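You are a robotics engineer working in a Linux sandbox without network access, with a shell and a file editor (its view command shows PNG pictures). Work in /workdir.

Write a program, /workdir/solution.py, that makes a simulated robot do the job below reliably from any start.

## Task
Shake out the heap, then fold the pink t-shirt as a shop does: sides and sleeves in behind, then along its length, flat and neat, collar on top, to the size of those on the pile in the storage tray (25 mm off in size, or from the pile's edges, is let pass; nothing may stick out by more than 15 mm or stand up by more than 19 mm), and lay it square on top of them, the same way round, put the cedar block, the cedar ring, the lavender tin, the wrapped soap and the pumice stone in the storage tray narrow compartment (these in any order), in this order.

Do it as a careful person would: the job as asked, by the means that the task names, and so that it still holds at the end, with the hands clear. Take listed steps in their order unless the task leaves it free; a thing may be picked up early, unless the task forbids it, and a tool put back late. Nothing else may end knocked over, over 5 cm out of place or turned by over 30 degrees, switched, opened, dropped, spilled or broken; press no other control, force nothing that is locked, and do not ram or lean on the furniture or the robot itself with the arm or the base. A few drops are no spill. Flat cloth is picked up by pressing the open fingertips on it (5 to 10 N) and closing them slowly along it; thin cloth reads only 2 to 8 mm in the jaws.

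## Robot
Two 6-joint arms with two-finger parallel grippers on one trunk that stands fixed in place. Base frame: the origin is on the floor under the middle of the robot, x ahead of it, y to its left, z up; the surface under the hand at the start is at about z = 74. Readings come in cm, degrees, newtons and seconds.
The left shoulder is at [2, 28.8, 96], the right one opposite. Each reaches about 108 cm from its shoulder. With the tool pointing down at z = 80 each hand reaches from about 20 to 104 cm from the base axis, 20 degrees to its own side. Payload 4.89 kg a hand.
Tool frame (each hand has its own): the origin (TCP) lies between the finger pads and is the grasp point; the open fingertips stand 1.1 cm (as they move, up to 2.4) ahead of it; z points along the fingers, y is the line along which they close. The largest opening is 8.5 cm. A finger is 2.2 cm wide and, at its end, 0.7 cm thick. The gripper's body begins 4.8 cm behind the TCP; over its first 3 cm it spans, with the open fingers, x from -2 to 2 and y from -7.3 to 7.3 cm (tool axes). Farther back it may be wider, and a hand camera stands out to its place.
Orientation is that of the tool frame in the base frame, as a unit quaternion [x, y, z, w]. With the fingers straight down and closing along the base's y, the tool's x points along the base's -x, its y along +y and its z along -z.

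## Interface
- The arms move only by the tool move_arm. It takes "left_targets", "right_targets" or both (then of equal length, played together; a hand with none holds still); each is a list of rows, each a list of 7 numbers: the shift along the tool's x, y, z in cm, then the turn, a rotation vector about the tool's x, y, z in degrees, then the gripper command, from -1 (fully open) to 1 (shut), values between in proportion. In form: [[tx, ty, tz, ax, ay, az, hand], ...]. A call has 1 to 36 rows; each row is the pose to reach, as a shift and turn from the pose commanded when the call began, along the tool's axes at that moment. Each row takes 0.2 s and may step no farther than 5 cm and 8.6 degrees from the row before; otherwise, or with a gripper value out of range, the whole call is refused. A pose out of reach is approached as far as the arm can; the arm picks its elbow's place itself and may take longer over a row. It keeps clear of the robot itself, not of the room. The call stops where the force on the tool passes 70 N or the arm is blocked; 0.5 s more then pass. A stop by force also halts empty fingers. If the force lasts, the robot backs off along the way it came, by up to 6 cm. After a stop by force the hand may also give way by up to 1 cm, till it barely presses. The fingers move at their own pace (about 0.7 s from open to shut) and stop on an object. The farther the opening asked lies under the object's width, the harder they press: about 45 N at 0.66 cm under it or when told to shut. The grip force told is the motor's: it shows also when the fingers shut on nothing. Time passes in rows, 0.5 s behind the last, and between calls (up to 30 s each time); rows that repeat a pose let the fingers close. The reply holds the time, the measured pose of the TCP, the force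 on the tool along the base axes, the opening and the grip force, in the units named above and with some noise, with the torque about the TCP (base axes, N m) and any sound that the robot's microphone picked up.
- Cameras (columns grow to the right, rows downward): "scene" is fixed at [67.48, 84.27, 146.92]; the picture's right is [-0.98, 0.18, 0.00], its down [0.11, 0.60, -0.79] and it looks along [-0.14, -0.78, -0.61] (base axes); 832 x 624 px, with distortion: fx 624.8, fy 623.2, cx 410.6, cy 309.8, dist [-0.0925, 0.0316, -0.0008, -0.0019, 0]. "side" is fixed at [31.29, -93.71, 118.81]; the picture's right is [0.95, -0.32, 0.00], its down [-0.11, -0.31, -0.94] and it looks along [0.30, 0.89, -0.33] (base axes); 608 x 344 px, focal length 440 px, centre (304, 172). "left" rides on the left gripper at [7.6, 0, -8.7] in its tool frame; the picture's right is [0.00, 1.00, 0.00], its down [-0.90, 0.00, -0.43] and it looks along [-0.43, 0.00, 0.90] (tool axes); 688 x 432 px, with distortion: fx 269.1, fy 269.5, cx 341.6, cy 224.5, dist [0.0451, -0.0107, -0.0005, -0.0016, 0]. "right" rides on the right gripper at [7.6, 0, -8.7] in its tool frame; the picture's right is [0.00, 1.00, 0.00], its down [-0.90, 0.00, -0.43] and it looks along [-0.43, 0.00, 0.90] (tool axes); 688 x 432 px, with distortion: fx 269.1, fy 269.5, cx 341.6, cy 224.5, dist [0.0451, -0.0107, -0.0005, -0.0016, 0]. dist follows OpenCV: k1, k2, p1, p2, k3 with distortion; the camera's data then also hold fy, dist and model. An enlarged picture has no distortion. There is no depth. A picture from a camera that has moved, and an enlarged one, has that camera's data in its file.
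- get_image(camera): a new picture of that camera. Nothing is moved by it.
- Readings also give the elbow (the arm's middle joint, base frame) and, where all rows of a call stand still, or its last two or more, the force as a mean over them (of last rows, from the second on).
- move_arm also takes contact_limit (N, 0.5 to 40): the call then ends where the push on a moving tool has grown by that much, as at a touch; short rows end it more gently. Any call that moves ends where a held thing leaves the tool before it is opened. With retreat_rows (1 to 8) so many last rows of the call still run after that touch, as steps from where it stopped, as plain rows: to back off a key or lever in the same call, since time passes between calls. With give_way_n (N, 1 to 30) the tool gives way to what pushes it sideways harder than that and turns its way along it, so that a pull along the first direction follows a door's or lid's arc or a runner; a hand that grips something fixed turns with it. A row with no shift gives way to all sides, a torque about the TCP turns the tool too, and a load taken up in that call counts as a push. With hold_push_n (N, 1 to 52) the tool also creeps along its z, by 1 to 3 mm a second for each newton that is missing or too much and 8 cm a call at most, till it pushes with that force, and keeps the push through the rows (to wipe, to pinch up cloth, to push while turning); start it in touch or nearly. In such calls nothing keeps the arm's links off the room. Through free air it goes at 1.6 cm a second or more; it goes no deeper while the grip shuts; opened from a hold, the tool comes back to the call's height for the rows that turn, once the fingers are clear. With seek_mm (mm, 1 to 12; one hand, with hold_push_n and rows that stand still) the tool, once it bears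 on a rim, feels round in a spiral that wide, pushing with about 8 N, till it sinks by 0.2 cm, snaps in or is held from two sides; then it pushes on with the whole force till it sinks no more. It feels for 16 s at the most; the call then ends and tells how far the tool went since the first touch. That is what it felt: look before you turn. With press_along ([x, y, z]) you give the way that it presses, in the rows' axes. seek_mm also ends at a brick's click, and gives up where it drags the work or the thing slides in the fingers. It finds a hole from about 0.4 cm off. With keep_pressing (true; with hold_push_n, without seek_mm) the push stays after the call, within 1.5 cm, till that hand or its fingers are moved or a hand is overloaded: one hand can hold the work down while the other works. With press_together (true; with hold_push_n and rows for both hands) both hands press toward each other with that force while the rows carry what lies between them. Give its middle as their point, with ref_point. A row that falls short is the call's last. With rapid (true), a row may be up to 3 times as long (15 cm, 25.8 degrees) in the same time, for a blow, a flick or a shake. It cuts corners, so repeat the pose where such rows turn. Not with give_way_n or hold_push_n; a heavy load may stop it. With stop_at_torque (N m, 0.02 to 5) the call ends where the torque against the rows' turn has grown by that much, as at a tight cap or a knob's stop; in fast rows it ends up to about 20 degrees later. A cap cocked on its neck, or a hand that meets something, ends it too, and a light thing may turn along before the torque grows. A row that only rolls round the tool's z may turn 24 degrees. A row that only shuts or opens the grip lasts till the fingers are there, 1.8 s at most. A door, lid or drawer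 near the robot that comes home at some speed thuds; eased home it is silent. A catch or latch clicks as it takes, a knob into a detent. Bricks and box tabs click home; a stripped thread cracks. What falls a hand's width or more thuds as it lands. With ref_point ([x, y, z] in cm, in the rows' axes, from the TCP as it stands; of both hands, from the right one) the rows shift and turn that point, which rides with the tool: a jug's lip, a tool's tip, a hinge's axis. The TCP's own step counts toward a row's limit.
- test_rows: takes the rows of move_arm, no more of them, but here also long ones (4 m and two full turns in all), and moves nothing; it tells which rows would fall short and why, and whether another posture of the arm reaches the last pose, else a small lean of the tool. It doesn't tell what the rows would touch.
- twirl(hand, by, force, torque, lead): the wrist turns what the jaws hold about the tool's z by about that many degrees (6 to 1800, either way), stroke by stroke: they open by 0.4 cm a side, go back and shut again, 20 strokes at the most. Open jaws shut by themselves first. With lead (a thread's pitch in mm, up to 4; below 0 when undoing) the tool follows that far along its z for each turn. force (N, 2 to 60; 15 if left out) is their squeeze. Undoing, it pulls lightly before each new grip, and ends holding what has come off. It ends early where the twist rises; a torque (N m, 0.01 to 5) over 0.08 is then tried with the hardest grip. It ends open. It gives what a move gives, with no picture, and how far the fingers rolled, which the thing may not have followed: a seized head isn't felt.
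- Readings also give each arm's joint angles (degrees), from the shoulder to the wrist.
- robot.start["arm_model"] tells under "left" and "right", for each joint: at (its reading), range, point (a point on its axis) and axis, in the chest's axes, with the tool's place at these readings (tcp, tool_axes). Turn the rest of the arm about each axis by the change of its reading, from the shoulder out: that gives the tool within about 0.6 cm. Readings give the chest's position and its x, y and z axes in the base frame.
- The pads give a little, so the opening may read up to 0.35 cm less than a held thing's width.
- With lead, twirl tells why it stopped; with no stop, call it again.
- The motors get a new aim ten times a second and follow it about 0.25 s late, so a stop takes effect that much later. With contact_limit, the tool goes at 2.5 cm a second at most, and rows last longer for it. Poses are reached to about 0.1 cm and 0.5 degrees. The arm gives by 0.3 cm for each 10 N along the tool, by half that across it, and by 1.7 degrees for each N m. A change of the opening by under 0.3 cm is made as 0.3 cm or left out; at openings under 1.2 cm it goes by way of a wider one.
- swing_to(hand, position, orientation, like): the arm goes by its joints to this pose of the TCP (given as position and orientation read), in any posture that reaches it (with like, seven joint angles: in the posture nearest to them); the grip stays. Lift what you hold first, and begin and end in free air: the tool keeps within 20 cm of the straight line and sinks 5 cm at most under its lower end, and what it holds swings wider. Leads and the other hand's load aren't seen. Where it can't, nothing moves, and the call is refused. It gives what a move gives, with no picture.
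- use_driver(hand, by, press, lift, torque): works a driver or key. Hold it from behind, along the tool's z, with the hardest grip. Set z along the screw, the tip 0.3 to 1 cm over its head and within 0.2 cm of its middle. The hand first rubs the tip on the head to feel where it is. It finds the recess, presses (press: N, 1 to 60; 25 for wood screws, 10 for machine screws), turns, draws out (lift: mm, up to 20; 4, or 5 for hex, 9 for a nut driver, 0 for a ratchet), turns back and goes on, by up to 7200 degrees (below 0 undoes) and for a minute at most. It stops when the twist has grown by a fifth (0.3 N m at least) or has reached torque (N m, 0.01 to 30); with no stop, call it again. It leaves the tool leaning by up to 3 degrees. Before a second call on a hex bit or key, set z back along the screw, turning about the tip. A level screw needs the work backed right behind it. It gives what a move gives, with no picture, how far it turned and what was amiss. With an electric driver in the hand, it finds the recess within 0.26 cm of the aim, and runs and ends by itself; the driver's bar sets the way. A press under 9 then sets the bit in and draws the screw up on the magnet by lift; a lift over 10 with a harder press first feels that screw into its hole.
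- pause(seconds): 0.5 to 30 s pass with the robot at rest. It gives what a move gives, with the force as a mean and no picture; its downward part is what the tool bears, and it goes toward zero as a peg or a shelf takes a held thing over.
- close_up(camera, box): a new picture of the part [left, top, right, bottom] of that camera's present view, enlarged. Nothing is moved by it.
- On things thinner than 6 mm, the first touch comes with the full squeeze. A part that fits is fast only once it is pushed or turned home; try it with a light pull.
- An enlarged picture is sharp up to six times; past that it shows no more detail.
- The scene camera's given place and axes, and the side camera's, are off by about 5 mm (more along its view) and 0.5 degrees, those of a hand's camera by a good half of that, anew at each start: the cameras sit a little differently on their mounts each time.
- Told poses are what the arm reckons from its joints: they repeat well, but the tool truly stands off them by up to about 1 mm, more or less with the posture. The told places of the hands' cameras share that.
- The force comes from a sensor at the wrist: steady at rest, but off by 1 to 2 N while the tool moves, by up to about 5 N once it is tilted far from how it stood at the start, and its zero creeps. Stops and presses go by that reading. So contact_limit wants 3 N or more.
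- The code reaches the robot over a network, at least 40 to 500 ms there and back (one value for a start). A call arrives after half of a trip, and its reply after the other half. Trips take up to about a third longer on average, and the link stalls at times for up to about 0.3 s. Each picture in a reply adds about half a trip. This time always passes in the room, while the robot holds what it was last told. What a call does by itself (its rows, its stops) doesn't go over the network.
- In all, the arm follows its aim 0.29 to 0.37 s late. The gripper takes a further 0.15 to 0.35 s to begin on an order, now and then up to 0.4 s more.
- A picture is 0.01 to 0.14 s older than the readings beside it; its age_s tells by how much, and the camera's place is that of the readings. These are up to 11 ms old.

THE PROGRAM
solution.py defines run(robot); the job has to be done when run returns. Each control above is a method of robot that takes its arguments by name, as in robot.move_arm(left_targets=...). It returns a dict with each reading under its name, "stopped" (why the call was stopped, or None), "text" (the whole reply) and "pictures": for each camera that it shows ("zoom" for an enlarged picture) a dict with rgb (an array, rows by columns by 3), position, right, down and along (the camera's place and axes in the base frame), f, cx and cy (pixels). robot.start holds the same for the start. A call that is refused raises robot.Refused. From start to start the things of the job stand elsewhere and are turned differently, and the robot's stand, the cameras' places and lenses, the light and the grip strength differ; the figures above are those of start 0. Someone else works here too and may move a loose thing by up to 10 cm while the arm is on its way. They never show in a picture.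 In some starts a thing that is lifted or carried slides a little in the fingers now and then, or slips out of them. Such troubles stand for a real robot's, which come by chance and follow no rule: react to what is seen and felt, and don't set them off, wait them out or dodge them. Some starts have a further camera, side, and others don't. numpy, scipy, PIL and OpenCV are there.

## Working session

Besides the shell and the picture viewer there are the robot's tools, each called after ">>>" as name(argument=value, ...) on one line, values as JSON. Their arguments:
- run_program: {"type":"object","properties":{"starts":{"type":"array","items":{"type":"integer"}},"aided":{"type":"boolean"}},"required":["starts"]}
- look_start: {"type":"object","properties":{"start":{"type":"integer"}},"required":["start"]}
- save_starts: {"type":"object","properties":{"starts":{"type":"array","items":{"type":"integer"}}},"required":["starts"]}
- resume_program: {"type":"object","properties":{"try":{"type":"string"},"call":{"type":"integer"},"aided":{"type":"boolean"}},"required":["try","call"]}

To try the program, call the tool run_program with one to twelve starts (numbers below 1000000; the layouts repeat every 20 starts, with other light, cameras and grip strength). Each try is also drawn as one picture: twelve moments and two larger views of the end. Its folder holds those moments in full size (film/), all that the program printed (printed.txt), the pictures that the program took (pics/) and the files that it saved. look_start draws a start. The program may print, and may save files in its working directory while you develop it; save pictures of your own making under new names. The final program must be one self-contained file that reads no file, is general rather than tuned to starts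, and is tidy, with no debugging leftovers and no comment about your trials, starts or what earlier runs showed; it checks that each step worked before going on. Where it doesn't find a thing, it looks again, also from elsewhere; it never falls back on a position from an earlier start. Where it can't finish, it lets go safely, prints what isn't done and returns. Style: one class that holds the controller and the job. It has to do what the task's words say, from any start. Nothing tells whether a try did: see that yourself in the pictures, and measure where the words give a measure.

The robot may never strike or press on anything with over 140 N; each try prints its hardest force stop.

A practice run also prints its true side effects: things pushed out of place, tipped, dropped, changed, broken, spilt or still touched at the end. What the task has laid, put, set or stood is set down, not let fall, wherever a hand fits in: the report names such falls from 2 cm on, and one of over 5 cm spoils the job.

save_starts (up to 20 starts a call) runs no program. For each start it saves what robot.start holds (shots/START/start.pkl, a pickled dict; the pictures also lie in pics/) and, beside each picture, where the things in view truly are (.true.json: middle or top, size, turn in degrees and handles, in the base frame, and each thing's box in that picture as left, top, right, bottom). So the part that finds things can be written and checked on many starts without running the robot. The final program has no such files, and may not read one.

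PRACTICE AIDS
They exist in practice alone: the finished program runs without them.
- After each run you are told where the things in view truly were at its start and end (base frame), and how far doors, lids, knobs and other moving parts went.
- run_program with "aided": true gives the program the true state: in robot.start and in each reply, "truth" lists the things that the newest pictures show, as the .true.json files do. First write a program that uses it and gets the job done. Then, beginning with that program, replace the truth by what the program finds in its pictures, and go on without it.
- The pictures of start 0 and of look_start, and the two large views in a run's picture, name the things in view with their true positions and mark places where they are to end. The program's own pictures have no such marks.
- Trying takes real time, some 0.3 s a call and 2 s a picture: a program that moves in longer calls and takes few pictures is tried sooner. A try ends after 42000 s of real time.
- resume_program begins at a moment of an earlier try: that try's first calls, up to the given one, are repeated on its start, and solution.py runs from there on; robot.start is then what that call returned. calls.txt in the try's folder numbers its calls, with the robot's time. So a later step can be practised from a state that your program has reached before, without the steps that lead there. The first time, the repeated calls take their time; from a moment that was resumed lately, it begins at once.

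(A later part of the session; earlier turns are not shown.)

```bash
cd /workdir && cat dev/main.py | sed -n 520,1000p
```

```text
        return False

    def move_tub(self, goal):
        """Carry the tub to a place by the middle of a long side of its rim, just clear of the table."""
        rim = (TUB_SIZE[0] / 2 - 0.2, 0.0)
        for _ in range(4):
            self.find_tub()
            if np.linalg.norm(self.tub[:2] - goal[:2]) < 2.0 and abs(self.wrap(self.tub[2] - goal[2], 180)) < 6:
                return
            start = np.array([*self.tub[:2], self.wrap(self.tub[2], 180, 125)])
            end = np.array([*goal[:2], self.wrap(goal[2], 180, 125)])
            inner, outer = sorted((start, end), key=lambda place: place[0])
            round_heap = np.array([max(inner[0], outer[0] - 8), inner[1], outer[2]])

            def at(place, z):
                return self.pose("left", self.to_world(place, rim), z, place[2] - 90, level=True)

            grasp = TUB_RIM - 5.0
            self.move({"left": at(start, TUB_RIM + 6), "open": {"left": 5.0}, "pace": SWIFT},
                      {"left": at(start, TUB_RIM + 1)})
            try:
                self.move({"left": at(start, grasp)}, contact_limit=12)
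                self.move({"open": {"left": SHUT}})
                self.holding.add("left")
                self.move({"left": at(start, grasp + 2.5), "pace": 1.0},
                          *({"left": at(place, grasp + 2.5), "pace": 2.5} for place in (round_heap, end)),
                          {"left": at(end, grasp + 0.1), "pace": 0.6})
                self.tub = end
            except RuntimeError as trouble:
                print("moving the tub:", trouble)
            self.holding.clear()
            self.move({"open": {"left": 5.0}}, {"left": self.raised("left", 14), "pace": 3.0}, may_stop=True)
        raise RuntimeError("the clothes tub could not be moved")

    def clear_tub(self):
        """Stand the tub along the far edge of the table, out of the way of the shirt and its sleeves."""
        if self.tub is not None:
            self.find_tub()
            self.tub_home = self.tub.copy()
            self.move_tub(np.array([self.far - TUB_SIZE[0] / 2 - 0.5, self.middle - 14, 180.0]))

    def return_tub(self):
        """Stand the tub where it stood, unless the shirt lies there."""
        if self.tub_home is None:
            return
        if "the t-shirt" in self.undone:
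            mask, points, _ = self.view_cloth()
            if self.within(self.tub_home, TUB_SIZE, points[mask], 2.0).any():
                raise RuntimeError("the shirt lies where the clothes tub stood")
        self.travel(right=self.rest("right"))
        self.move_tub(self.tub_home)

    # ---------------------------------------------------------------- handling cloth

    def cloth_in(self, pictures, z=TABLE + 0.4):
        """The shirt's mask over the free table, and the grid that it lies on."""
        points = self.grid((self.near - 8, self.far), (self.tray_edge - 14, self.left_edge + 8))
        tones = self.tones(pictures, points, z)
        free = (points[..., 0] > self.near + 0.5) & (points[..., 1] < self.left_edge - 0.5)
        free &= ~self.within(self.tray, TRAY_SIZE, points, 2.0)
        if self.tub is not None:
            free &= ~self.within(self.tub, TUB_SIZE, points, 7.0)
        pink = self.coloured(tones, "pink") & ~self.within(self.pile, self.pile_size, points, 4.0)
        for patch in self.patches(pink | (self.coloured(tones, "pinkish") & free), smooth=5):
            if pink[patch].mean() > 0.3 and patch.sum() > 500:
                return patch, points
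        return None, points

    def view_cloth(self):
        """Look down on the free table with both hands; gives the shirt's mask, its grid and the pictures."""
        for x, height in ((self.near + 30, 54), (self.near + 22, 60), (self.near + 40, 50)):
            self.travel(**{hand: self.camera_over(hand, (x, self.middle + 27 * SIDE[hand]), height) for hand in SIDE})
            pictures = {hand: self.photo(hand) for hand in SIDE}
            mask, points = self.cloth_in(pictures.values())
            if mask is not None:
                return mask, points, pictures
        raise RuntimeError("the shirt is not found on the table")

    def has_room(self, points):
        """Which points lie where a hand can press on the table."""
        room = (points[..., 0] > self.near + 3) & (points[..., 1] < self.left_edge - 2)
        room &= ~self.within(self.tray, TRAY_SIZE, points, 4.0)
        return room if self.tub is None else room & ~self.within(self.tub, TUB_SIZE, points, 6.5)

    def inset(self, mask, points, spot, margin=2.2):
        """The point nearest to spot that lies well on the cloth, with room for a hand."""
        good = self.has_room(points) & (cv2.distanceTransform(mask.astype("u1"), cv2.DIST_L2, 5) * 0.25 > margin)
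        if not good.any():
            raise RuntimeError("there is no room to pinch the shirt")
        return points[good][np.linalg.norm(points[good] - spot, axis=1).argmin()]

    def touch(self, hand, xy, yaw, z=TABLE):
        return self.pose(hand, xy, z, yaw, level=True)

    def pinch(self, poses, opening, thickness=0.1, shut=None):
        """Press the open fingertips on the cloth and shut them along it, until each hand has this much of it.

        With shut, the hands go on to those poses while the fingers close; a wider grip then widens only that way."""
        def above(height, where=poses):
            return {hand: self.pose(hand, where[hand][:2], where[hand][2] + height, where[hand][3], where[hand][4:],
                                    level=True) for hand in hands}

        def gape(width):
            return {"open": dict.fromkeys(hands, width)}

        hands, shut = list(poses), shut or poses
        self.move({**above(11), **gape(opening), "pace": SWIFT}, above(2.5),
                  {**above(0.5 - self.drawn_in(opening)), "pace": 1.0})
        for wider in (max(opening, 7.0), max(opening, 8.0), None):
            self.move({"rows": 3}, {**above(0.6, shut), **gape(1.2 + thickness), "rows": 10}, hold_push_n=9)
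            self.move(gape(SHUT))
            self.holding |= {hand for hand in hands if self.width(hand) >= 0.1}
            hands = [hand for hand in hands if self.width(hand) < thickness]
            if not hands or not wider:
                break
            self.holding -= set(hands)
            again = {hand: poses[hand] + (shut[hand] - poses[hand]) * (wider - opening) / (opening - 1)
                     for hand in hands}
            self.move({**gape(3.0), **above(1.0, shut)}, {**above(3.5, shut), **gape(wider)},
                      {**above(3.0, again), "rows": 4}, {**above(0.5 - self.drawn_in(wider), again), "pace": 1.0})
        if not self.holding.issuperset(hands):
            raise RuntimeError("the fingers did not catch the cloth")

    def pinch_line(self, hem, shoulder):
        """Pinch both layers at a spot on the hem and one on a shoulder, across the line between them."""
        turn = self.bearing(shoulder - hem) - 90
        self.pinch({hand: self.touch(hand, spot, INWARD[hand] + turn)
                    for hand, spot in (("left", shoulder), ("right", hem))}, 6.0, TWO_LAYERS)

    def pinch_edge(self, at, opening, thickness, outside=0.7):
        """Hold the cloth down with one finger of each hand, and sweep its edge up against that with the other.

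        at(depth, lean) gives the poses so far inside the edge, leaning inward. Gives how deep the grip is."""
        tilt, depth = np.degrees(thickness / opening), opening - outside
        self.pinch(at(depth - opening / 2, 0.8 * tilt), opening, max(TWO_LAYERS, 0.62 * thickness),
                   at(depth - 0.5, 2 * tilt))
        return depth

    def release(self, hands, opening=4.0):
        """Open the fingers and draw them back off the cloth."""
        self.holding -= set(hands)
        back = {hand: self.shifted(self.now(hand), -5 * self.axes(self.now(hand))[:, 2]) for hand in hands}
        legs = [{hand: self.pose(hand, pose[:2], max(pose[2], least), pose[3], pose[4:] * (1, lean))
                 for hand, pose in back.items()} for least, lean in ((TABLE, 0.6), (TABLE + 18, 0.0))]
        self.move({"open": dict.fromkeys(hands, opening)}, {**legs[0], "pace": 2.5}, legs[1])

    def let_go(self):
        """After a trouble: set down what is still held, over the free table, and lift the hands."""
        held = [hand for hand in SIDE if self.opening[hand] == SHUT and self.width(hand) >= 0.1]
        self.holding.clear()
        legs = [{"open": {hand: max(self.opening[hand], 4.0) for hand in SIDE if hand not in held}},
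                {hand: self.raised(hand, max(0.0, TABLE + 25 - self.now(hand)[2])) for hand in SIDE}]
        for height in (60, 10) if held else ():
            spots = {hand: (self.near + 28, self.middle + 16 * SIDE[hand] * (len(held) - 1)) for hand in held}
            legs.append({hand: self.pose(hand, spots[hand], TABLE + height) if hand in held else self.rest(hand)
                         for hand in SIDE})
        self.move(*legs, may_stop=True)
        if held:
            self.move({"open": dict.fromkeys(held, OPEN)}, {hand: self.raised(hand, 15) for hand in held},
                      may_stop=True)

    def shake(self, poses):
        """Legs that shake what hangs from these poses."""
        low = {hand: self.shifted(pose, (0, 0, -9)) for hand, pose in poses.items()}
        return [{**pose, "pace": 10.0} for pose in (low, poses, low, poses)] + [{"rows": 2}]

    @staticmethod
    def tip_of(cloth, remoteness):
        """The spot to pinch just inside the most remote tip of the cloth, and the way that this tip points."""
        tip = cloth[remoteness > remoteness.max() - 0.4].mean(0)
        way = tip - cloth[np.linalg.norm(cloth - tip, axis=1) < 7].mean(0)
        way /= max(np.linalg.norm(way), 1e-6)
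        return tip - 2.5 * way, way

    # ---------------------------------------------------------------- shaking out

    def grab_heap(self, centre):
        """Take the top fold of the heap; gives the hand that has it."""
        hand = "right" if centre[1] < 28 else "left"
        pictures = []
        for side in (-4.5, 4.5):
            self.travel(**{hand: self.camera_over(hand, centre + [side, 3 * SIDE[hand]], 48, back=9.5),
                           OTHER[hand]: self.rest(OTHER[hand])})
            pictures.append(self.photo(hand))
        top, height = self.heap_top(pictures, centre)
        if height < TABLE + 5.5:
            self.pinch({hand: self.touch(hand, top, INWARD[hand], max(TABLE, height - 1.5))}, 6.0)
            return hand
        self.move({hand: self.pose(hand, top, height + 4), "open": {hand: 5.0}, "pace": SWIFT},
                  {hand: self.pose(hand, top, height - 4.5), "pace": 3.0}, {"open": {hand: SHUT}})
        self.holding.add(hand)
        return hand

    def grab_tip(self, mask, points):
        """Take the tip of a spread shirt that lies nearest to the robot; gives the hand that has it."""
        cloth = points[mask]
        spot, way = self.tip_of(cloth, np.linalg.norm(cloth - cloth.mean(0) - (30, 0), axis=1))
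        self.travel(right=self.rest("right"))
        self.pinch_tip("left", self.inset(mask, points, spot, 1.2), way)
        return "left"

    def pinch_tip(self, hand, spot, way):
        yaw = INWARD[hand] + np.clip(self.wrap(self.bearing(way) - INWARD[hand], 180), -65, 65)
        self.pinch({hand: self.touch(hand, spot, yaw)}, 6.0)

    def heap_top(self, pictures, centre):
        points = self.grid(centre[0] + np.array([-14, 14]), centre[1] + np.array([-14, 14]))
        heights, scores = self.relief(pictures, points, np.arange(TABLE, TABLE + 20, 0.5), 6)
        sure = (scores > 0.6) & ~self.within(self.pile, self.pile_size, points, 2.0)
        cloth = np.all([self.coloured(self.tones([picture], points, heights), "pinkish") for picture in pictures], 0)
        if self.tub is not None:
            cloth &= ~self.within(self.tub, TUB_SIZE, points, 2.0)
        heights = cv2.medianBlur((4 * (heights - TABLE) * (sure & cloth)).astype("u1"), 15) / 4
        merit = cv2.GaussianBlur(heights + 3.0 * cloth, (0, 0), 8)
        best = np.unravel_index(merit.argmax(), merit.shape)
        if not cloth[best]:
            raise RuntimeError("the top of the heap is not found")
        return points[best], TABLE + heights[best]

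    def take_lowest(self, hand, bunched=False):
        """Let the shirt hang from a hand, drag its lowest tip out on the table, and pinch that with the other.

        Bunched, as it comes out of the heap, it hangs shorter and is shaken first."""
        other = OTHER[hand]
        if hand == "left":
            start, way = np.array([max(self.near + 22, 44), self.tray_edge + 9]), self.heading(90)
        else:
            start = np.array([max(self.near + 9, 32), min(self.middle + 6, 26)])
            way = self.heading(self.bearing([self.near + 50, self.tray_edge - 8] - start))
        if other in self.holding:
            self.holding.remove(other)
            back = self.now(other)[:2] + 0.25 * (self.now(hand) - self.now(other))[:2]
            self.move({hand: self.raised(hand, 10), other: self.pose(other, back, TABLE + 28), "pace": 6.0},
                      {hand: self.raised(hand, 20), "open": {other: OPEN}, "rows": 3})
        for top, low, length in [(64, 15, 52), (50, 6, 50)] if bunched else [(78, 44, 63), (72, 24, 60)]:
            high, end = {hand: self.pose(hand, start, TABLE + top)}, start + length * way
            self.move({hand: self.raised(hand, 18), other: self.rest(other), "pace": SWIFT}, {**high, "pace": 7.0},
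                      *(self.shake(high) if bunched else [{"rows": 3}]))
            self.move({hand: self.pose(hand, start + 0.45 * length * way, TABLE + low + 7), "pace": 6.0},
                      {hand: self.pose(hand, end, TABLE + low), "pace": 5.0,
                       other: self.camera_over(other, end - 44 * way, 48, self.bearing(way))}, {})
            mask, points = self.cloth_in([self.photo(other)])
            cloth = points[mask] if mask is not None else np.empty((0, 2))
            cloth = cloth[(end - cloth) @ way > 16]
            if np.sum(self.has_room(cloth)) > 400:
                spot, way = self.tip_of(cloth, np.linalg.norm(cloth - end, axis=1))
                self.pinch_tip(other, self.inset(mask, points, spot, 1.2), way)
                return other
        raise RuntimeError("the shirt did not trail out on the table")

    def apart(self, x, span, height, lean=0.0, y=None, yaws=INWARD):
        """Poses this far apart along y, by default such that the shirt just clears the tray."""
        y = max(self.middle - 1, self.tray_edge + 35.8) if y is None else y
        return {hand: self.pose(hand, (x, y + span / 2 * SIDE[hand]), TABLE + height, yaws[hand], (lean, 0.0))
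                for hand in SIDE}

    def stretch(self, most):
        """Draw the hands apart until the cloth between them is taut; gives how far apart to carry it."""
        self.move({**{hand: self.shifted(self.now(hand), (0, most / 2 * SIDE[hand], 0)) for hand in SIDE},
                   "pace": 0.5}, contact_limit=3.5, may_stop=True)
        return self.now("left")[1] - self.now("right")[1] - 1.0

    def lay_diagonal(self):
        """Hold the shirt out between a hem corner and the opposite sleeve, and lay it down away from the robot."""
        start, end = max(self.near - 1, 21), max(self.near + 52, 72)
        self.move({hand: self.raised(hand, 8) for hand in SIDE}, {**self.apart(start + 12, 60, 52), "pace": 6.0})
        span = min(self.stretch(16), self.left_edge - self.tray_edge - 7)

        def at(x, height):
            return self.apart(x, span, height, y=self.middle + 1)

        self.move(at(start + 12, 58), *self.shake(at(start + 12, 58)), at(start, 48), at(start + 3, 40),
                  at(end - 6, 6), {**at(end, 1.5), "pace": 3.0})
        self.release(SIDE)

    def shake_by_shoulders(self, spots):
        """Shake the shirt by its shoulders and lay its hem down; then the right hand takes the far hem corner."""
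        across = spots["left"] - spots["right"]
        half, slant = np.linalg.norm(across) / 2 + 0.3, 25.0
        start = np.array([*(spots["right"] + across / 2), self.wrap(self.bearing(across), 360, 90)])
        end = np.array([self.near + 26.0, self.tray_edge + 10.0, slant])
        yaws = {"left": min(start[2] - 10, 105), "right": np.clip(start[2] + 10, 110, 155)}
        leans = {"left": np.interp(spots["left"][0], (55, 80), (0, 16)),  # keep the right wrist off the left arm
                 "right": np.interp(spots["right"][1], (10, 35), (0, 20))}

        def at(centre, height, ahead=0.0):
            centre, z = centre + [*ahead * self.heading(slant + 77), 0], TABLE + height
            left, right = self.to_world(centre, [(half, 0), (-half, 0)])
            return {"left": self.pose("left", left, z, min(centre[2], 105), (np.interp(left[0], (62, 80), (0, 20)), 0)),
                    "right": self.pose("right", right, z, yaws["right"] + centre[2] - start[2], (-9, 17))}

        self.pinch({hand: self.pose(hand, spots[hand], TABLE, yaw, leans[hand] * self.heading(yaw), level=True)
                    for hand, yaw in yaws.items()}, 5.2)
        self.move({**{hand: self.raised(hand, 16) for hand in SIDE}, "pace": 5.0},
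                  *({**at(start + (end - start) * part, 16 + 60 * np.sqrt(part)), "pace": SWIFT}
                    for part in np.linspace(0.1, 1, 10)), *self.shake(at(end, 76)), {"rows": 2})
        self.move(at(end, 63, 3), at(end, 52, 15), at(end, 37, 31), {"rows": 1})
        self.holding.remove("right")
        corner = self.to_world(end, (HEM_CORNER[1], 3))
        clear = self.shifted(self.now("right"), (0, -10, 12))
        self.move({"open": {"right": OPEN}}, {"right": clear, "left": at(end, 30, 38)["left"]},
                  {"right": self.camera_over("right", corner - [4, 8], 48), "pace": SWIFT}, {})
        mask, points = self.cloth_in([self.photo("right")])
        if mask is None:
            raise RuntimeError("the hem is not found")
        spot, _ = self.tip_of(points[mask], points[mask] @ self.heading(slant - 45))
        if np.linalg.norm(spot - corner) > 18:
            raise RuntimeError("the hem did not hang free")
        spot = self.inset(mask, points, spot + self.heading(slant + 135))
        self.pinch({"right": self.touch("right", spot, slant + 90)}, 6.0, TWO_LAYERS)

    def lay_flat(self, left_yaw=INWARD["left"]):
        """Let the shirt hang from one side, held at hem and shoulder, and lay it down toward the robot."""
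        end, span = max(self.near + 5, 26), 50.0

        def at(x, height, slack=0.0):
            return self.apart(end + x, span - slack, height, yaws={**INWARD, "left": left_yaw})

        self.move({**{hand: self.raised(hand, 20) for hand in SIDE}, "pace": 6.0}, {**at(48, 68), "pace": 6.0},
                  {"rows": 2})
        span = self.stretch(15)
        self.move(at(48, 68, 4), *self.shake(at(48, 68, 4)), at(57, 64), {"rows": 2}, at(52, 47), at(29, 26),
                  at(6, 6), {**at(0, 1.5), "pace": 3.0})
        self.release(SIDE)

    @staticmethod
    def shoulder_line(across):
        return np.interp(across, (COLLAR[-1][1], SHOULDER[1]), (COLLAR[-1][0], SHOULDER[0]))

    def collar_to(self, across):
        """The outline from the nape to this far out on a shoulder, and the same leading in on the other side."""
        half = COLLAR + [(self.shoulder_line(across), across)]
        return half, [(along, -out) for along, out in half[:0:-1]]

    def fit_part(self, mask, points, line, side, anchor, guess, shift, turn):
        """Fit a part of the shirt's outline, mirrored where side is -1, whose point anchor lies near guess.

        Gives the place of the shirt as this part tells it (the middle of its hem), and the mean miss."""
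        line = (np.array(line) - anchor) * (1, side)
        place, misses = self.fit(mask, points, self.outline(line[::side]), np.array(guess), shift, turn)
        place[:2] = self.to_world(place, np.multiply(anchor, (-1, -side)))
        return place, np.minimum(np.abs(misses), 3).mean()

    def fit_collar(self, mask, points, nape, yaw, across=12.0):
        half, other_half = self.collar_to(across)
        return self.fit_part(mask, points, other_half + half, 1, NAPE, (*nape, yaw), 7.5, 16)

    def free_shoulders(self, mask, points):
        """If the shirt lies folded on its diagonal with both shoulders free: where each hand is to pinch one."""
        cloth, line = points[mask], self.collar_to(18.0)[1] + COLLAR + SLEEVE
        guess = (np.percentile(cloth[:, 0], 1), cloth[:, 1].mean(), 135.0)
        place, miss = self.fit_part(mask, points, line, 1, SHOULDER, guess, 18, 28)
        place, collar_miss = self.fit_collar(mask, points, self.to_world(place, NAPE), place[2], 16.0)
        local = self.to_local(place, cloth)
        sleeves = local[local[:, 0] > 46, 1]
        if miss > 1.1 or collar_miss > 0.4 or min(sleeves.max(initial=0), -sleeves.min(initial=0)) < 28:
            return None
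        spots = {hand: self.to_world(place, (self.shoulder_line(16.5) - 2.0, -16.5 * SIDE[hand])) for hand in SIDE}
        return {hand: self.inset(mask, points, spots[hand], 1.5) for hand in SIDE}

    def match_spread(self, mask, points):
        """Places of a shirt whose hem is toward the tray, as its whole far side and as its collar tell it, or None."""
        cloth, line = points[mask], self.collar_to(13.0)[1] + COLLAR + SLEEVE + SIDE_AND_HEM
        nape, area = cloth[cloth[:, 1] > cloth[:, 1].max() - 3].mean(0), mask.sum() / 16
        whole, miss = self.fit_part(mask, points, line, -1, NAPE, (*nape, 90.0), 9, 16)
        flat = miss < 0.85 and area > 2400
        collar, miss = self.fit_collar(mask, points, *((self.to_world(whole, NAPE), whole[2]) if flat else (nape, 92)))
        if flat:
            return whole, collar if miss < 0.3 else whole
        return None, collar if miss < np.interp(area, (2300, 2600), (0.25, 0.45), left=0.0) else None

    def far_line(self, mask, points, whole, collar, across):
        """The spots on the hem and on the shoulder at this distance from the centre line, on the far side."""
        def along(place):
            local = self.to_local(place, points[mask])
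            return local[np.abs(local[:, 1] + 13.0) < 0.5, 0]

        slope = self.shoulder_line(13.0) - self.shoulder_line(across)
        shoulder = self.to_world(collar, (along(collar).max(initial=NAPE[0] - 8) - slope - 2.6, -across))
        if whole is None:
            hem = self.tip_of(points[mask], points[mask] @ self.heading(collar[2] - 135))[0]
        else:
            hem = self.to_world(whole, (along(whole).min(initial=8) + 2.6, -across))
        return self.inset(mask, points, hem), self.inset(mask, points, shoulder)

    def neckband(self, picture, place, z, along, across):
        """How plainly both edges of the deep front neckband show, and where, near the nape of a shirt at place."""
        rings = self.grid((-1.2, 3.5), (-1.0, 5.4), 0.1)
        arcs = (rings[..., :1] + (7.7, 6.5)) * np.moveaxis(self.heading(180 + 10 * rings[..., 1]), 0, -1)
        scores = []
        for shift in self.grid(along, across, 0.4).reshape(-1, 2):
            light = self.tones([picture], self.to_world(place, arcs + shift + (NAPE[0] + 1.4, 0)), z)[..., 2]
            sectors = cv2.resize(np.nan_to_num(light), (4, len(light)), interpolation=cv2.INTER_AREA)
            dips = (sectors[:-14] + sectors[14:]) / 2 - sectors[7:-7]
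            scores.append((np.sort([*dips[3:8].max(0), *dips[25:31].max(0)])[1], *shift))
        return max(scores)

    def face_up(self, picture, *places):
        return max(self.neckband(picture, place, TABLE + 0.4, (-1.6, 1.7), (-1.6, 1.7))[0] for place in places) > 0.036

    def shake_out(self):
        """Bring the shirt to lie flat and face up, its hem toward the tray; gives the ends of its far fold line."""
        turns = 0
        while self.readings["clock"] < PATIENCE:
            mask, points, pictures = self.view_cloth()
            whole, collar = self.match_spread(mask, points)
            if whole is not None and self.face_up(pictures["left"], whole, collar):
                return self.far_line(mask, points, whole, collar, (self.size[1] + LOOP) / 2)
            side = None if collar is None else self.far_line(mask, points, whole, collar, 20.5)
            if side and turns < 4 and 52 < np.linalg.norm(side[0] - side[1]) < 66:
                turns += 1
                self.pinch_line(*side)
                self.lay_flat()
            elif shoulders := self.free_shoulders(mask, points):
                self.shake_by_shoulders(shoulders)
                self.lay_flat(left_yaw=0.0)
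            elif mask.sum() / 16 < 800:
                turns = 0
                self.unravel(self.take_lowest(self.grab_heap(points[mask].mean(0)), bunched=True), 2)
            else:
                turns = 0
                self.unravel(self.grab_tip(mask, points), 1 if mask.sum() / 16 > 1300 else 3)
        raise RuntimeError("the shirt does not come to lie flat")

    def unravel(self, hand, times):
        """Take the lowest tip so many times, to get to two tips that lie opposite, and lay the shirt out by them."""
        for _ in range(times):
            hand = self.take_lowest(hand)
        self.lay_diagonal()

    # ---------------------------------------------------------------- folding

    def fold_first_side(self, hem, shoulder):
        """Let the shirt hang from its far fold line, and lay it down toward the robot: face down, the flap on top."""
        end, slack = self.near + 9.5, np.linalg.norm(hem - shoulder)

        def at(x, height, lean=0.0, span=slack + 3.2):
            return self.apart(end + x, span, height, lean)

        self.pinch_line(hem, shoulder)
        self.move({**{hand: self.raised(hand, 22) for hand in SIDE}, "pace": 6.0},
                  {**at(46, 56, 0, slack), "pace": 6.0}, {**at(50, 53), "pace": 2.5}, {"rows": 2})
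        self.move({**at(45, 47), "pace": 3.0}, at(38, 35), at(8, 7.5, 20), {**at(3, 3, 20), "pace": 2.0},
                  {**at(0, 1.2, 20), "pace": GENTLE}, at(0, 1.2, 20, slack))
        self.release(SIDE, 3.0)

    def fold_second_side(self, place, mask, points):
        """Carry the far hem corner and the far sleeve over onto the back, to leave a strip as wide as the pile."""
        stations, edges = self.long_edges(place, points[mask])
        slope, offset = np.polyfit(stations, edges[1], 1)
        if np.abs(edges[1] - offset - slope * stations).max() > 2:
            raise RuntimeError("the first side did not fold in cleanly")
        fold = np.array([*self.to_world(place, (0, offset - self.size[1])), place[2] + np.degrees(slope)])
        out, local = self.heading(fold[2] - 90), self.to_local(fold, points[mask])
        hem = local[np.abs(local[:, 1] + 3) < 1, 0].min()
        corner = local[np.abs(local[:, 0] - hem - 2.6) < 0.5, 1].min()
        tip = self.to_world(fold, (hem + SLEEVE[2][0], self.size[1] / 2 - SLEEVE[2][1]))
        by_sleeve, miss = self.fit_part(mask, points, SLEEVE, -1, SLEEVE[2], (*tip, fold[2]), 6, 16)
        if miss > 0.7 or abs(by_sleeve[2] - fold[2]) > 11 or not 4 < -corner < 15:
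            raise RuntimeError("the second side does not lie flat")
        rims = {"left": self.to_world(by_sleeve, (53.3, -33.8)), "right": self.to_world(fold, (hem + 2.4, corner))}
        yaws = {hand: INWARD[hand] + self.bearing(out) for hand in SIDE}
        depth = self.pinch_edge(lambda inside, lean: {
            hand: self.pose(hand, rims[hand] - out * inside, TABLE + 0.1, yaws[hand], -out * lean, level=True)
            for hand in SIDE}, 4.6, TWO_LAYERS)

        def at(part, rise, lean, pull=0.7):
            """Poses at this part of each hand's own way from the fold line, and this part of it in height."""
            poses = {}
            for hand, rim in rims.items():
                flap = (rim - fold[:2]) @ out - depth
                spot = rim - out * (depth + flap * (1 - part) + LOOP * min(part, 0)) + (0, pull * SIDE[hand])
                poses[hand] = self.pose(hand, spot, TABLE + 1.5 + flap * rise, yaws[hand], out * lean)
            return poses

        self.move({**at(0.7, 0.4, 0), "pace": 2.5}, {**at(0.0, 0.7, 15), "pace": 2.5},
                  {**at(-0.7, 0.3, 30), "pace": 2.5}, {**at(-1.0, 0.0, 35), "pace": GENTLE}, at(-1.0, 0.0, 35, 0.0))
        self.release(SIDE, 3.0)
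        cuff = self.to_world(by_sleeve, np.multiply(SLEEVE[2:], (1, -1)))
        self.smooth_cuff(*(cuff - np.outer(2 * (cuff - fold[:2]) @ out - LOOP, out)))
```

```bash
cd /workdir && cat dev/main.py | sed -n 1000,1420p
```

```text
    def smooth_cuff(self, tip, corner):
        """Stroke down the folded-in sleeve with open fingers, to roll out the cuff that the grip has curled back."""
        yaw, opening = self.bearing(corner - tip) - 90, 7.0

        def at(beyond, height):
            spot, z = 0.55 * tip + 0.45 * corner + beyond * self.heading(yaw), TABLE + height - self.drawn_in(opening)
            return {"left": self.pose("left", spot, z, self.wrap(yaw, 180, -90), 25 * self.heading(yaw), level=True)}

        self.move({**at(-10, 9), "open": {"left": opening}, "pace": SWIFT}, {**at(-9, 1.9), "pace": 2.5},
                  {**at(-4, 1.8), "pace": GENTLE}, {**at(1.5, 1.6), "pace": GENTLE}, at(2, 12))

    def abreast(self, place, along, half, z, lean=0.0, level=False):
        """Poses side by side, this far along from a place, with the jaws along it and the fingers leaning that way."""
        centre, across = self.to_world(place, (along, 0)), self.heading(place[2] - 90)
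        x, y = centre + across * half
        aside = np.clip(0.9 * (-y - 20) + 1.5 * (38 - x) + 0.25 * max(lean * across[1] * -1, 0), 0, 28)
        apart = {"left": (-aside - 12 * across[0], -aside / 3), "right": (0, 0)}  # keeps the arms off each other
        return {hand: self.pose(hand, centre + across * half * SIDE[hand], z, place[2] - 90,
                                lean * self.heading(place[2]) + apart[hand], level) for hand in SIDE}

    def end_of(self, place, cloth, end):
        """The place of the middle of a folded shirt's hem (end -1) or shoulder line (1), and half a grip's span."""
        local = self.to_local(place, cloth) * (end, 1)
        across = local[np.abs(local[:, 0].max() - 9 - local[:, 0]) < 1.5, 1]
        middle, half = (across.min() + across.max()) / 2, min(np.ptp(across) / 2 - 3.2, 12.0)
        edge = local[np.abs(np.abs(local[:, 1] - middle) - half) < 0.5, 0].max()
        return np.array([*self.to_world(place, (end * edge, middle)), place[2]]), half

    def measure_folded(self, guess, length):
        """Look at the folded shirt; gives its place, its size, its mask and its grid."""
        mask, points, _ = self.view_cloth()
        place, size = self.measure_fold(guess, points[mask])
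        _, edges = self.long_edges(place, points[mask])
        if np.abs(edges[1] - edges[-1] - self.size[1]).max() > 6 or abs(size[0] - length) > 6:
            raise RuntimeError("the shirt did not fold to the pile's size")
        return place, size, mask, points

    def fold_hem(self, strip, size, mask, points):
        """Draw the strip to where both hands reach its collar end, and carry its hem over onto the shoulders."""
        hem, half = self.end_of(strip, points[mask], -1)
        top, _ = self.end_of(strip, points[mask], 1)
        top[:2] = self.to_world(top, (size[0] / 2 - self.to_local(strip, top)[0], 0))
        nape = self.to_world(top, (NAPE[0] - COLLAR[2][0], 0))
        before = self.to_world(self.fit_collar(mask, points, nape, strip[2])[0], NAPE)
        gap = self.to_local(self.tray, self.to_world(hem, [(0, half), (0, -half)]))[:, 1].min() - TRAY_SIZE[1] / 2
        depth = self.pinch_edge(lambda inside, lean: self.abreast(hem, inside, half, TABLE + 0.2, lean, True),
                                5.0, 0.45, outside=min(0.7, gap - 2.3))
        flap = size[0] - self.size[0] - depth
        drag = max(top[1] - max(self.near + 9.0, self.tray_edge + self.size[0] + 3.5), 0.0)
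        crease = np.array([*self.to_world(hem, (depth + flap - drag, 0)), strip[2]])
        half += 0.4
        self.move({**self.abreast(crease, drag - flap + 2.5, half, TABLE + 9), "pace": 2.5},
                  {**self.abreast(crease, 2.5 - flap, half, TABLE + 9), "pace": 3.0},
                  {**self.abreast(crease, -0.6 * flap, half, TABLE + 0.7 * flap), "pace": 3.0},
                  {**self.abreast(crease, -0.1 * flap, half, TABLE + 0.85 * flap), "pace": 3.0},
                  {**self.abreast(crease, 0.35 * flap, half, TABLE + 0.65 * flap), "pace": 3.0}, {"rows": 2})
        mask, points = self.cloth_in([self.photo("right")])
        after = before - drag * self.heading(strip[2])
        if mask is not None:
            collar, miss = self.fit_collar(mask, points, after, strip[2])
            after = self.to_world(collar, NAPE) if miss < 0.45 else after
        top[:2] += after - before
        end = flap - self.size[0] - 1.5 * LOOP
        lean = np.interp(top[1] - self.near, (9, 14), (-25, -15))
        self.move({**self.abreast(top, end - 7, half, TABLE + 8, lean + 5), "pace": 3.0},
                  {**self.abreast(top, end - 2, half, TABLE + 3.5, lean), "pace": 2.0},
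                  {**self.abreast(top, end, half, TABLE + 2.0, lean), "pace": GENTLE})
        self.release(SIDE, 3.0)

    def fold(self, hem, shoulder):
        """Fold the flat shirt, sides first; gives its place, its size, its mask and its grid."""
        place = np.array([self.near + 21, self.middle, 90.0])
        self.fold_first_side(hem, shoulder)
        self.fold_second_side(place, *self.view_cloth()[:2])
        self.fold_hem(*self.measure_folded(place, COLLAR[2][0] + 1))
        return self.measure_folded(place, self.size[0])

    # ---------------------------------------------------------------- the pile

    def lay_on_pile(self, bundle, size, mask, points):
        """Pick the folded shirt up by its shoulders and hem, and lay it on the pile face up, its fold first.

        Gives the place of its collar end, and half the span of the grip."""
        edge, half = self.end_of(bundle, points[mask], 1)
        self.travel(**self.abreast(edge, -5, half, TABLE + 18))
        depth = self.pinch_edge(lambda inside, lean: self.abreast(edge, -inside, half, TABLE + 0.4, -lean, True),
                                OPEN, 0.8, outside=0.3)
        hang = self.to_local(bundle, edge)[0] - depth + size[0] / 2
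        start = np.array([*self.to_world(edge, (-depth - 0.8 * hang, 0)), edge[2]])
        end = np.array([*self.to_world(self.pile, (1.2 - size[0] / 2, 0)), self.wrap(self.pile[2] + 180, 360, edge[2])])
        high, half = PILE_TOP + hang + 4, half + 0.3
        legs = [{**self.abreast(start, 0.6 * hang, half, TABLE + 0.4 * hang), "pace": 2.5},
                {**self.abreast(start, 0, half, high), "pace": 3.5}]
        for part in np.sin(np.linspace(0, np.pi / 2, 19)[1:]) ** 2:
            legs.append({**self.abreast(start + (end - start) * part, 0, half, high), "pace": 2 * SWIFT})
        self.move(*legs, {"rows": 3})
        legs = [{**self.abreast(end, 0, half, PILE_TOP + hang + 1), "pace": 2.0}]
        for part in np.linspace(0, 1, 15)[1:]:
            z = PILE_TOP + hang + 1 - (hang - 1) * part
            legs.append(self.abreast(end, -hang * part, half, z, 25 * part))
        self.move(*legs)
        self.release(SIDE, 4.0)
        return np.array([*self.to_world(end, (-size[0], 0)), end[2]]), half

    def draw_taut(self, collar):
        """Draw the slack out of the shirt's upper half with shut fingertips on its chest."""
        def at(behind, z):
            return self.abreast(collar, behind, 9.5, PILE_TOP + z)

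        self.move({**at(16, 12), "open": dict.fromkeys(SIDE, SHUT)}, at(16, 4), {**at(16, 1.15), "pace": 1.0}, {},
                  {**at(13.9, 1.15), "pace": 0.7}, {}, {**at(13.9, 7), "pace": 2.5})

    def smooth_shoulders(self, collar, half):
        """Stroke along both shoulders with shut fingers, to roll out what the grip has curled back."""
        def at(behind, z):
            return self.abreast(collar, behind, half, PILE_TOP + z, -30)

        self.move({**at(14, 8), "open": dict.fromkeys(SIDE, SHUT)}, {**at(12, 2.6), "pace": 2.0},
                  {**at(8, 2.1), "pace": GENTLE}, {**at(3, 1.7), "pace": GENTLE}, {**at(0, 1.7), "pace": GENTLE},
                  at(0, 12))

    def view_pile(self):
        """The uppermost shirt in the tray: its points in the pile's own axes, and their heights."""
        aside = self.pose("left", (48, self.middle - 15), max(TABLE + 25, self.now("left")[2]), self.now("left")[3])
        self.move({"left": aside, "right": self.raised("right", 6), "pace": SWIFT})
        pictures = []
        for side in (3.5, -3.5):
            self.travel(right=self.camera_over("right", self.pile[:2] + (side, side + 1), 58, back=9.5))
            pictures.append(self.photo("right"))
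        return self.read_pile(pictures)

    def read_pile(self, pictures):
        local = self.grid((-26, 26), (-22, 22))
        points = self.to_world(self.pile, local)
        heights, scores = self.relief(pictures, points, np.arange(TABLE, PILE_TOP + 9, 0.25), 6)
        tops = [self.top_shirt(picture, points, PILE_TOP + 1) for picture in pictures]
        if any(top is None for top in tops):
            raise RuntimeError("no shirt is seen in the tray")
        heights = TABLE + cv2.medianBlur((4 * (heights - TABLE) * (scores > 0.5)).astype("u1"), 7) / 4
        return local[tops[0] & tops[1]], heights[tops[0] & tops[1]]

    def judge_pile(self, level):
        """How far the laid shirt's collar end falls short of the pile's, its worst other edge, and its highest hump."""
        def reach(axis, end, stations):
            return np.array([(end * cloth[np.abs(cloth[:, 1 - axis] - station) < 0.5, axis]).max(initial=0.0)
                             for station in stations])

        cloth, heights = self.view_pile()
        length, width = self.size / 2
        inner = (np.abs(cloth) < (length - 3, width - 2)).all(1)
        if inner.sum() < 8 * self.size.prod() or np.median(heights[inner]) < level + 0.9:
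            raise RuntimeError("the shirt has not come to lie on the pile")
        edges = [reach(0, -1, (-9, 0, 9)) - length, *(reach(1, end, (-13, -4, 5)) - width for end in (1, -1))]
        hump = np.percentile(heights[inner], 99) - np.median(heights[inner])
        cloth = cloth[heights > level + 0.7]
        return length - 1.2 - np.mean(reach(0, 1, (-10.5, -7.5, 7.5, 10.5))), np.abs(edges).max(), hump

    def neaten(self, collar, half, level):
        """Uncurl the collar end of the shirt on the pile if it needs it; tells whether the shirt can be left so."""
        short, askew, hump = self.judge_pile(level)
        for remedy in (lambda: self.draw_taut(collar), lambda: self.smooth_shoulders(collar, half)):
            if short > 2.4 and askew < 3.5:
                self.travel(**self.abreast(collar, 16, half, PILE_TOP + 20))
                remedy()
                short, askew, hump = self.judge_pile(level)
        return max(short, askew) < 3.5 and hump < 3.5

    def take_back(self, level):
        """If the shirt lies on the pile, lift it off and lay it out on the table again."""
        cloth, heights = self.view_pile()
        inner = (np.abs(cloth) < self.pile_size / 2 - 4).all(1) & (heights > level + 0.9)
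        if inner.sum() > 1000:
            best = np.linalg.norm(cloth[inner] - cloth[inner].mean(0), axis=1).argmin()
            spot, z = self.to_world(self.pile, cloth[inner][best]), PILE_TOP + (heights[inner][best] - level) / 2
            self.travel(left=self.rest("left"))
            self.pinch({"right": self.touch("right", spot, INWARD["right"], z)}, 6.0)
            self.move({"right": self.raised("right", 30)})
            self.unravel(self.take_lowest("right", bunched=True), 2)

    def do_shirt(self):
        """Shake out, fold and lay the shirt, starting afresh from however it lies after a step that went wrong."""
        level = None  # of the bare pile, from when the shirt is carried there
        for _ in range(8):
            try:
                if level is not None:
                    self.take_back(level)
                    level = None
                folded = self.fold(*self.shake_out())
                self.find_pile()
                level = np.median(self.view_pile()[1])
                if self.neaten(*self.lay_on_pile(*folded), level):
                    self.undone.remove("the t-shirt")
                    return
                print("folding the shirt: it does not lie neatly on the pile")
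            except (RuntimeError, ValueError) as trouble:
                print("folding the shirt:", trouble)
                self.let_go()
            if self.readings["clock"] > PATIENCE:
                break
        raise RuntimeError("the shirt could not be folded and laid on the pile")

    # ---------------------------------------------------------------- the small things

    @property
    def compartment(self):
        return np.array([*self.to_world(self.tray, (0, COMPARTMENT_OFFSET)), self.tray[2]])

    def beyond(self, name, place, points):
        """How far points lie outside a thing that stands at a place."""
        _, length, width, _ = THINGS[name]
        local = np.abs(self.to_local(place, points))
        if length == width:
            return np.linalg.norm(local, axis=-1) - length / 2
        return (local - (length / 2, width / 2)).max(-1)

    def spot_thing(self, name, picture, centre, reach):
        """The best match for a thing within reach of centre: its score, its place, and the level that it stands on."""
        look, length, width, height = THINGS[name]
        cell = 0.12
        points = self.grid(centre[0] + np.array([-reach, reach]), centre[1] + np.array([-reach, reach]), cell)
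        tones = self.tones([picture], points, BOARD_TOP + height)
        inside = self.within(self.compartment, COMPARTMENT_SIZE, points, -0.4)
        possible = (points[..., 0] > self.near + 1) & (points[..., 0] < self.far - 1)
        if look == "cream":
            possible &= inside | ~self.within(self.tray, TRAY_SIZE, points, 1.0)
            possible &= self.tub is None or ~self.within(self.tub, TUB_SIZE, points, 3.0)
        likeness = self.likeness(tones, look, inside) * possible
        window = self.grid((-40, 41), (-40, 41), 1) * cell

        def match(yaw):
            beyond = self.beyond(name, np.array([0, 0, yaw]), window)
            top = np.clip(0.5 - beyond / cell, 0, 1) * (beyond > -RING_WALL if "ring" in name else 1)
            rest = np.clip(0.5 - (beyond - 0.8) / cell, 0, 1) - top
            scores = cv2.filter2D(likeness, -1, top / top.sum() - rest / rest.sum(), borderType=cv2.BORDER_CONSTANT)
            return scores.max(), *points[np.unravel_index(scores.argmax(), scores.shape)], yaw

        best = match(self.tray[2])
        if length != width:
            best = max(map(match, max(map(match, range(0, 180, 12)))[3] + np.arange(-7.5, 8, 1.5)))
        place = np.array(best[1:])
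        around = np.abs(self.beyond(name, place, points) - 1.0) < 0.5
        if self.coloured(tones, "slate")[around].mean() > 0.3:
            return best[0], place, BOARD_TOP
        return best[0], place, TRAY_FLOOR if self.within(self.tray, TRAY_SIZE, place[:2]) else TABLE

    def locate_things(self, set_down):
        """Look into the compartment, at the board and, if need be, round about; gives the places of the things.

        A thing that the hand has felt come to rest in the compartment is there, unless it is plainly seen elsewhere."""
        board = self.to_world(self.tray, (TRAY_SIZE[0] / 2 + 12, 4))
        best = {name: (PLAIN, set_down[name]) if name in set_down else (LIKE, None) for name in THINGS}
        for count, centre in enumerate((self.compartment[:2], board, board + [0, 20], board - [0, 18], self.tray[:2])):
            self.travel(right=self.camera_over("right", centre, 38, back=9.5))
            picture = self.photo("right")
            for name in THINGS:
                best[name] = max(best[name], self.spot_thing(name, picture, centre, 23)[:2], key=lambda match: match[0])
            seen = {name: match for name, match in best.items() if match[1] is not None}
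            places = {name: place for name, (score, place) in seen.items() if not any(
                better > score and np.linalg.norm(other[:2] - place[:2]) < 1.5 for better, other in seen.values())}
            if count and len(places) == len(THINGS):
                break
        return {**set_down, **places}

    def stowed(self, name, place):
        corners = self.to_world(place, self.corners(np.array(THINGS[name][1:3])))
        return self.within(self.compartment, COMPARTMENT_SIZE, corners, 0.8).all()

    def free_slot(self, name, others, way):
        """The first spot this way along the compartment with room for the fingers, else the roomiest; and its room."""
        length, width = THINGS[name][1:3]
        slots = way * np.arange(length - COMPARTMENT_SIZE[0], COMPARTMENT_SIZE[0] - length, 0.2) / 2
        room = (COMPARTMENT_SIZE[0] - length) / 2 - np.abs(slots)
        for other, place in others.items():
            corners = self.to_local(self.compartment, self.to_world(place, self.corners(np.array(THINGS[other][1:3]))))
            low, high = corners.min(0), corners.max(0)
            if max(low[1], -high[1]) < width / 2 + 0.5:
                room = np.minimum(room, np.maximum(low[0] - slots, slots - high[0]) - length / 2)
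        best = np.minimum(room, FINGER_ROOM).argmax()
        return self.to_world(self.compartment, (slots[best], 0)), room[best]

    def choose_grip(self, name, place, others, room, failures):
        """The grip that keeps the fingers clearest: its yaw, its span, and its yaw in the compartment."""
        _, length, width, _ = THINGS[name]
        lengthwise, crosswise = self.tray[2] + 90, self.tray[2]
        if length == width:
            grips = [(yaw, length, lengthwise if room > 1.4 else crosswise) for yaw in (90, 70, 110, 45, 20, 0, -25)]
        else:
            grips = [(place[2] + 90, length, lengthwise)] * int(room > 1.4) + [(place[2], width, crosswise)]

        def clearance(grip):
            finger = self.grid((-1.1, 1.2), (grip[1] / 2 + 0.9, grip[1] / 2 + 2.2), 0.55).reshape(-1, 2)
            fingers = self.to_world(np.array([*place[:2], grip[0]]), np.vstack([finger, -finger]))
            walls = [np.abs((np.abs(self.to_local(box, fingers)) - np.divide(size, 2)).max(-1)) - 0.3
                     for box, size in ((self.tray, TRAY_SIZE), (self.compartment, COMPARTMENT_SIZE))]
            return min(1.0, np.min(walls + [self.beyond(other, at, fingers) for other, at in others.items()]))

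        grips.sort(key=clearance, reverse=True)
        yaw, span, final_yaw = grips[failures // 2 % len(grips)]
        return clearance((yaw, span)), self.wrap(yaw, 180, 45), span, final_yaw

    def carry_thing(self, name, others, rough, failures):
        """Look at a thing closely, take it, and set it down lengthwise in the compartment; gives its place there."""
        self.travel(right=self.camera_over("right", rough[:2], 24, back=9.5))
        score, place, foot = self.spot_thing(name, self.photo("right"), rough, 12)
        if score < LIKE:
            raise RuntimeError("it is no longer where it was seen")
        goal, room = self.free_slot(name, others, -1 if failures % 3 == 2 else 1)
        _, yaw, span, final_yaw = self.choose_grip(name, place, others, room, failures)
        entry, clear = self.to_world(self.compartment, (COMPARTMENT_SIZE[0] / 2 + 7, 0)), TRAY_RIM + 1.6

        def at(xy, height, angle=final_yaw):
            return {"right": self.pose("right", xy, height + 0.5 - self.drawn_in(span), angle, level=True)}

        def carry(start, end):
            self.move({**at(start[0], clear, start[1]), "pace": GENTLE}, {**at(entry, clear), "pace": 3.5},
                      {**at(end[0], clear, end[1]), "pace": 3.5}, {})
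            if self.readings["right_grip_force"] < 5:
                raise RuntimeError("it has slipped out of the fingers")

        def lower(xy, height, angle):
            self.move({**at(xy, height + 1.0, angle), "pace": 0.5}, {**at(xy, height - 0.1, angle), "pace": 0.15},
                      contact_limit=5, may_stop=True)
            return self.now("right")[2] - at(xy, height)["right"][2] < 1.55

        self.move({**at(place, foot + 5, yaw), "open": {"right": span + 1.8}, "pace": SWIFT}, {})
        score, latest, _ = self.spot_thing(name, self.photo("right"), place, 8)
        if score > LIKE and np.linalg.norm(latest[:2] - place[:2]) > 1.5:
            raise RuntimeError("it has been moved")
        self.move({**at(place, foot, yaw), "pace": 0.5}, contact_limit=8)
        self.move({"open": {"right": span - 0.45}}, {"rows": 2})
        if not span - 0.41 < self.width("right") < span + 0.9 or self.readings["right_grip_force"] < 5:
            raise RuntimeError("the fingers did not get hold of it")
        carry((place, yaw), (goal, final_yaw))
        if not lower(goal, TRAY_FLOOR, final_yaw):
            carry((goal, final_yaw), (place, yaw))
            lower(place, foot, yaw)
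            raise RuntimeError("something is in its way in the compartment")
        self.move({"open": {"right": span + 0.7}}, {**at(goal, clear + 3), "pace": GENTLE})
        return np.array([*goal, self.tray[2]])

    def do_things(self):
        """Carry one thing after another, the freest first, until all are seen to lie in the compartment."""
        self.travel(left=self.rest("left"))
        if not any(self.read_tray(*view) for view in self.tray_views()):
            print("the tray's rim is partly hidden: going by where it was last seen")
        failures, set_down = dict.fromkeys(THINGS, 0), {}
        for _ in range(20):
            places = self.locate_things(set_down)
            outside = [name for name in places if not self.stowed(name, places[name])]
            self.undone = [f"the {name}" for name in THINGS if name in outside or name not in places]
            if not outside:
                break

            def others(name):
                return {other: place for other, place in places.items() if other != name}

            def difficulty(name):
                return failures[name] - self.choose_grip(name, places[name], others(name), FINGER_ROOM, 0)[0]

            name = min(outside, key=difficulty)
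            try:
                set_down.pop(name, None)
                set_down[name] = self.carry_thing(name, others(name), places[name], failures[name])
            except RuntimeError as trouble:
                print(f"putting the {name} away:", trouble)
                failures[name] += 1
                self.move({"open": {"right": min(self.opening["right"] + 1.2, OPEN)}},
                          {"right": self.raised("right", 8), "pace": GENTLE}, may_stop=True)

    # ---------------------------------------------------------------- the job

    def do_job(self):
        self.survey()
        self.clear_tub()
        self.do_shirt()
        self.do_things()

    def withdraw(self):
        if self.tray is not None:
            self.travel(**{hand: self.rest(hand) for hand in SIDE})

    def run(self):
        for part in (self.do_job, self.return_tub, self.withdraw):
            try:
                part()
            except (RuntimeError, ValueError, self.robot.Refused) as trouble:
                print("stopped:", trouble)
                self.let_go()
        print("not done: " + ", ".join(self.undone) if self.undone else "the job is done")


def run(robot):
    ShirtJob(robot).run()
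```

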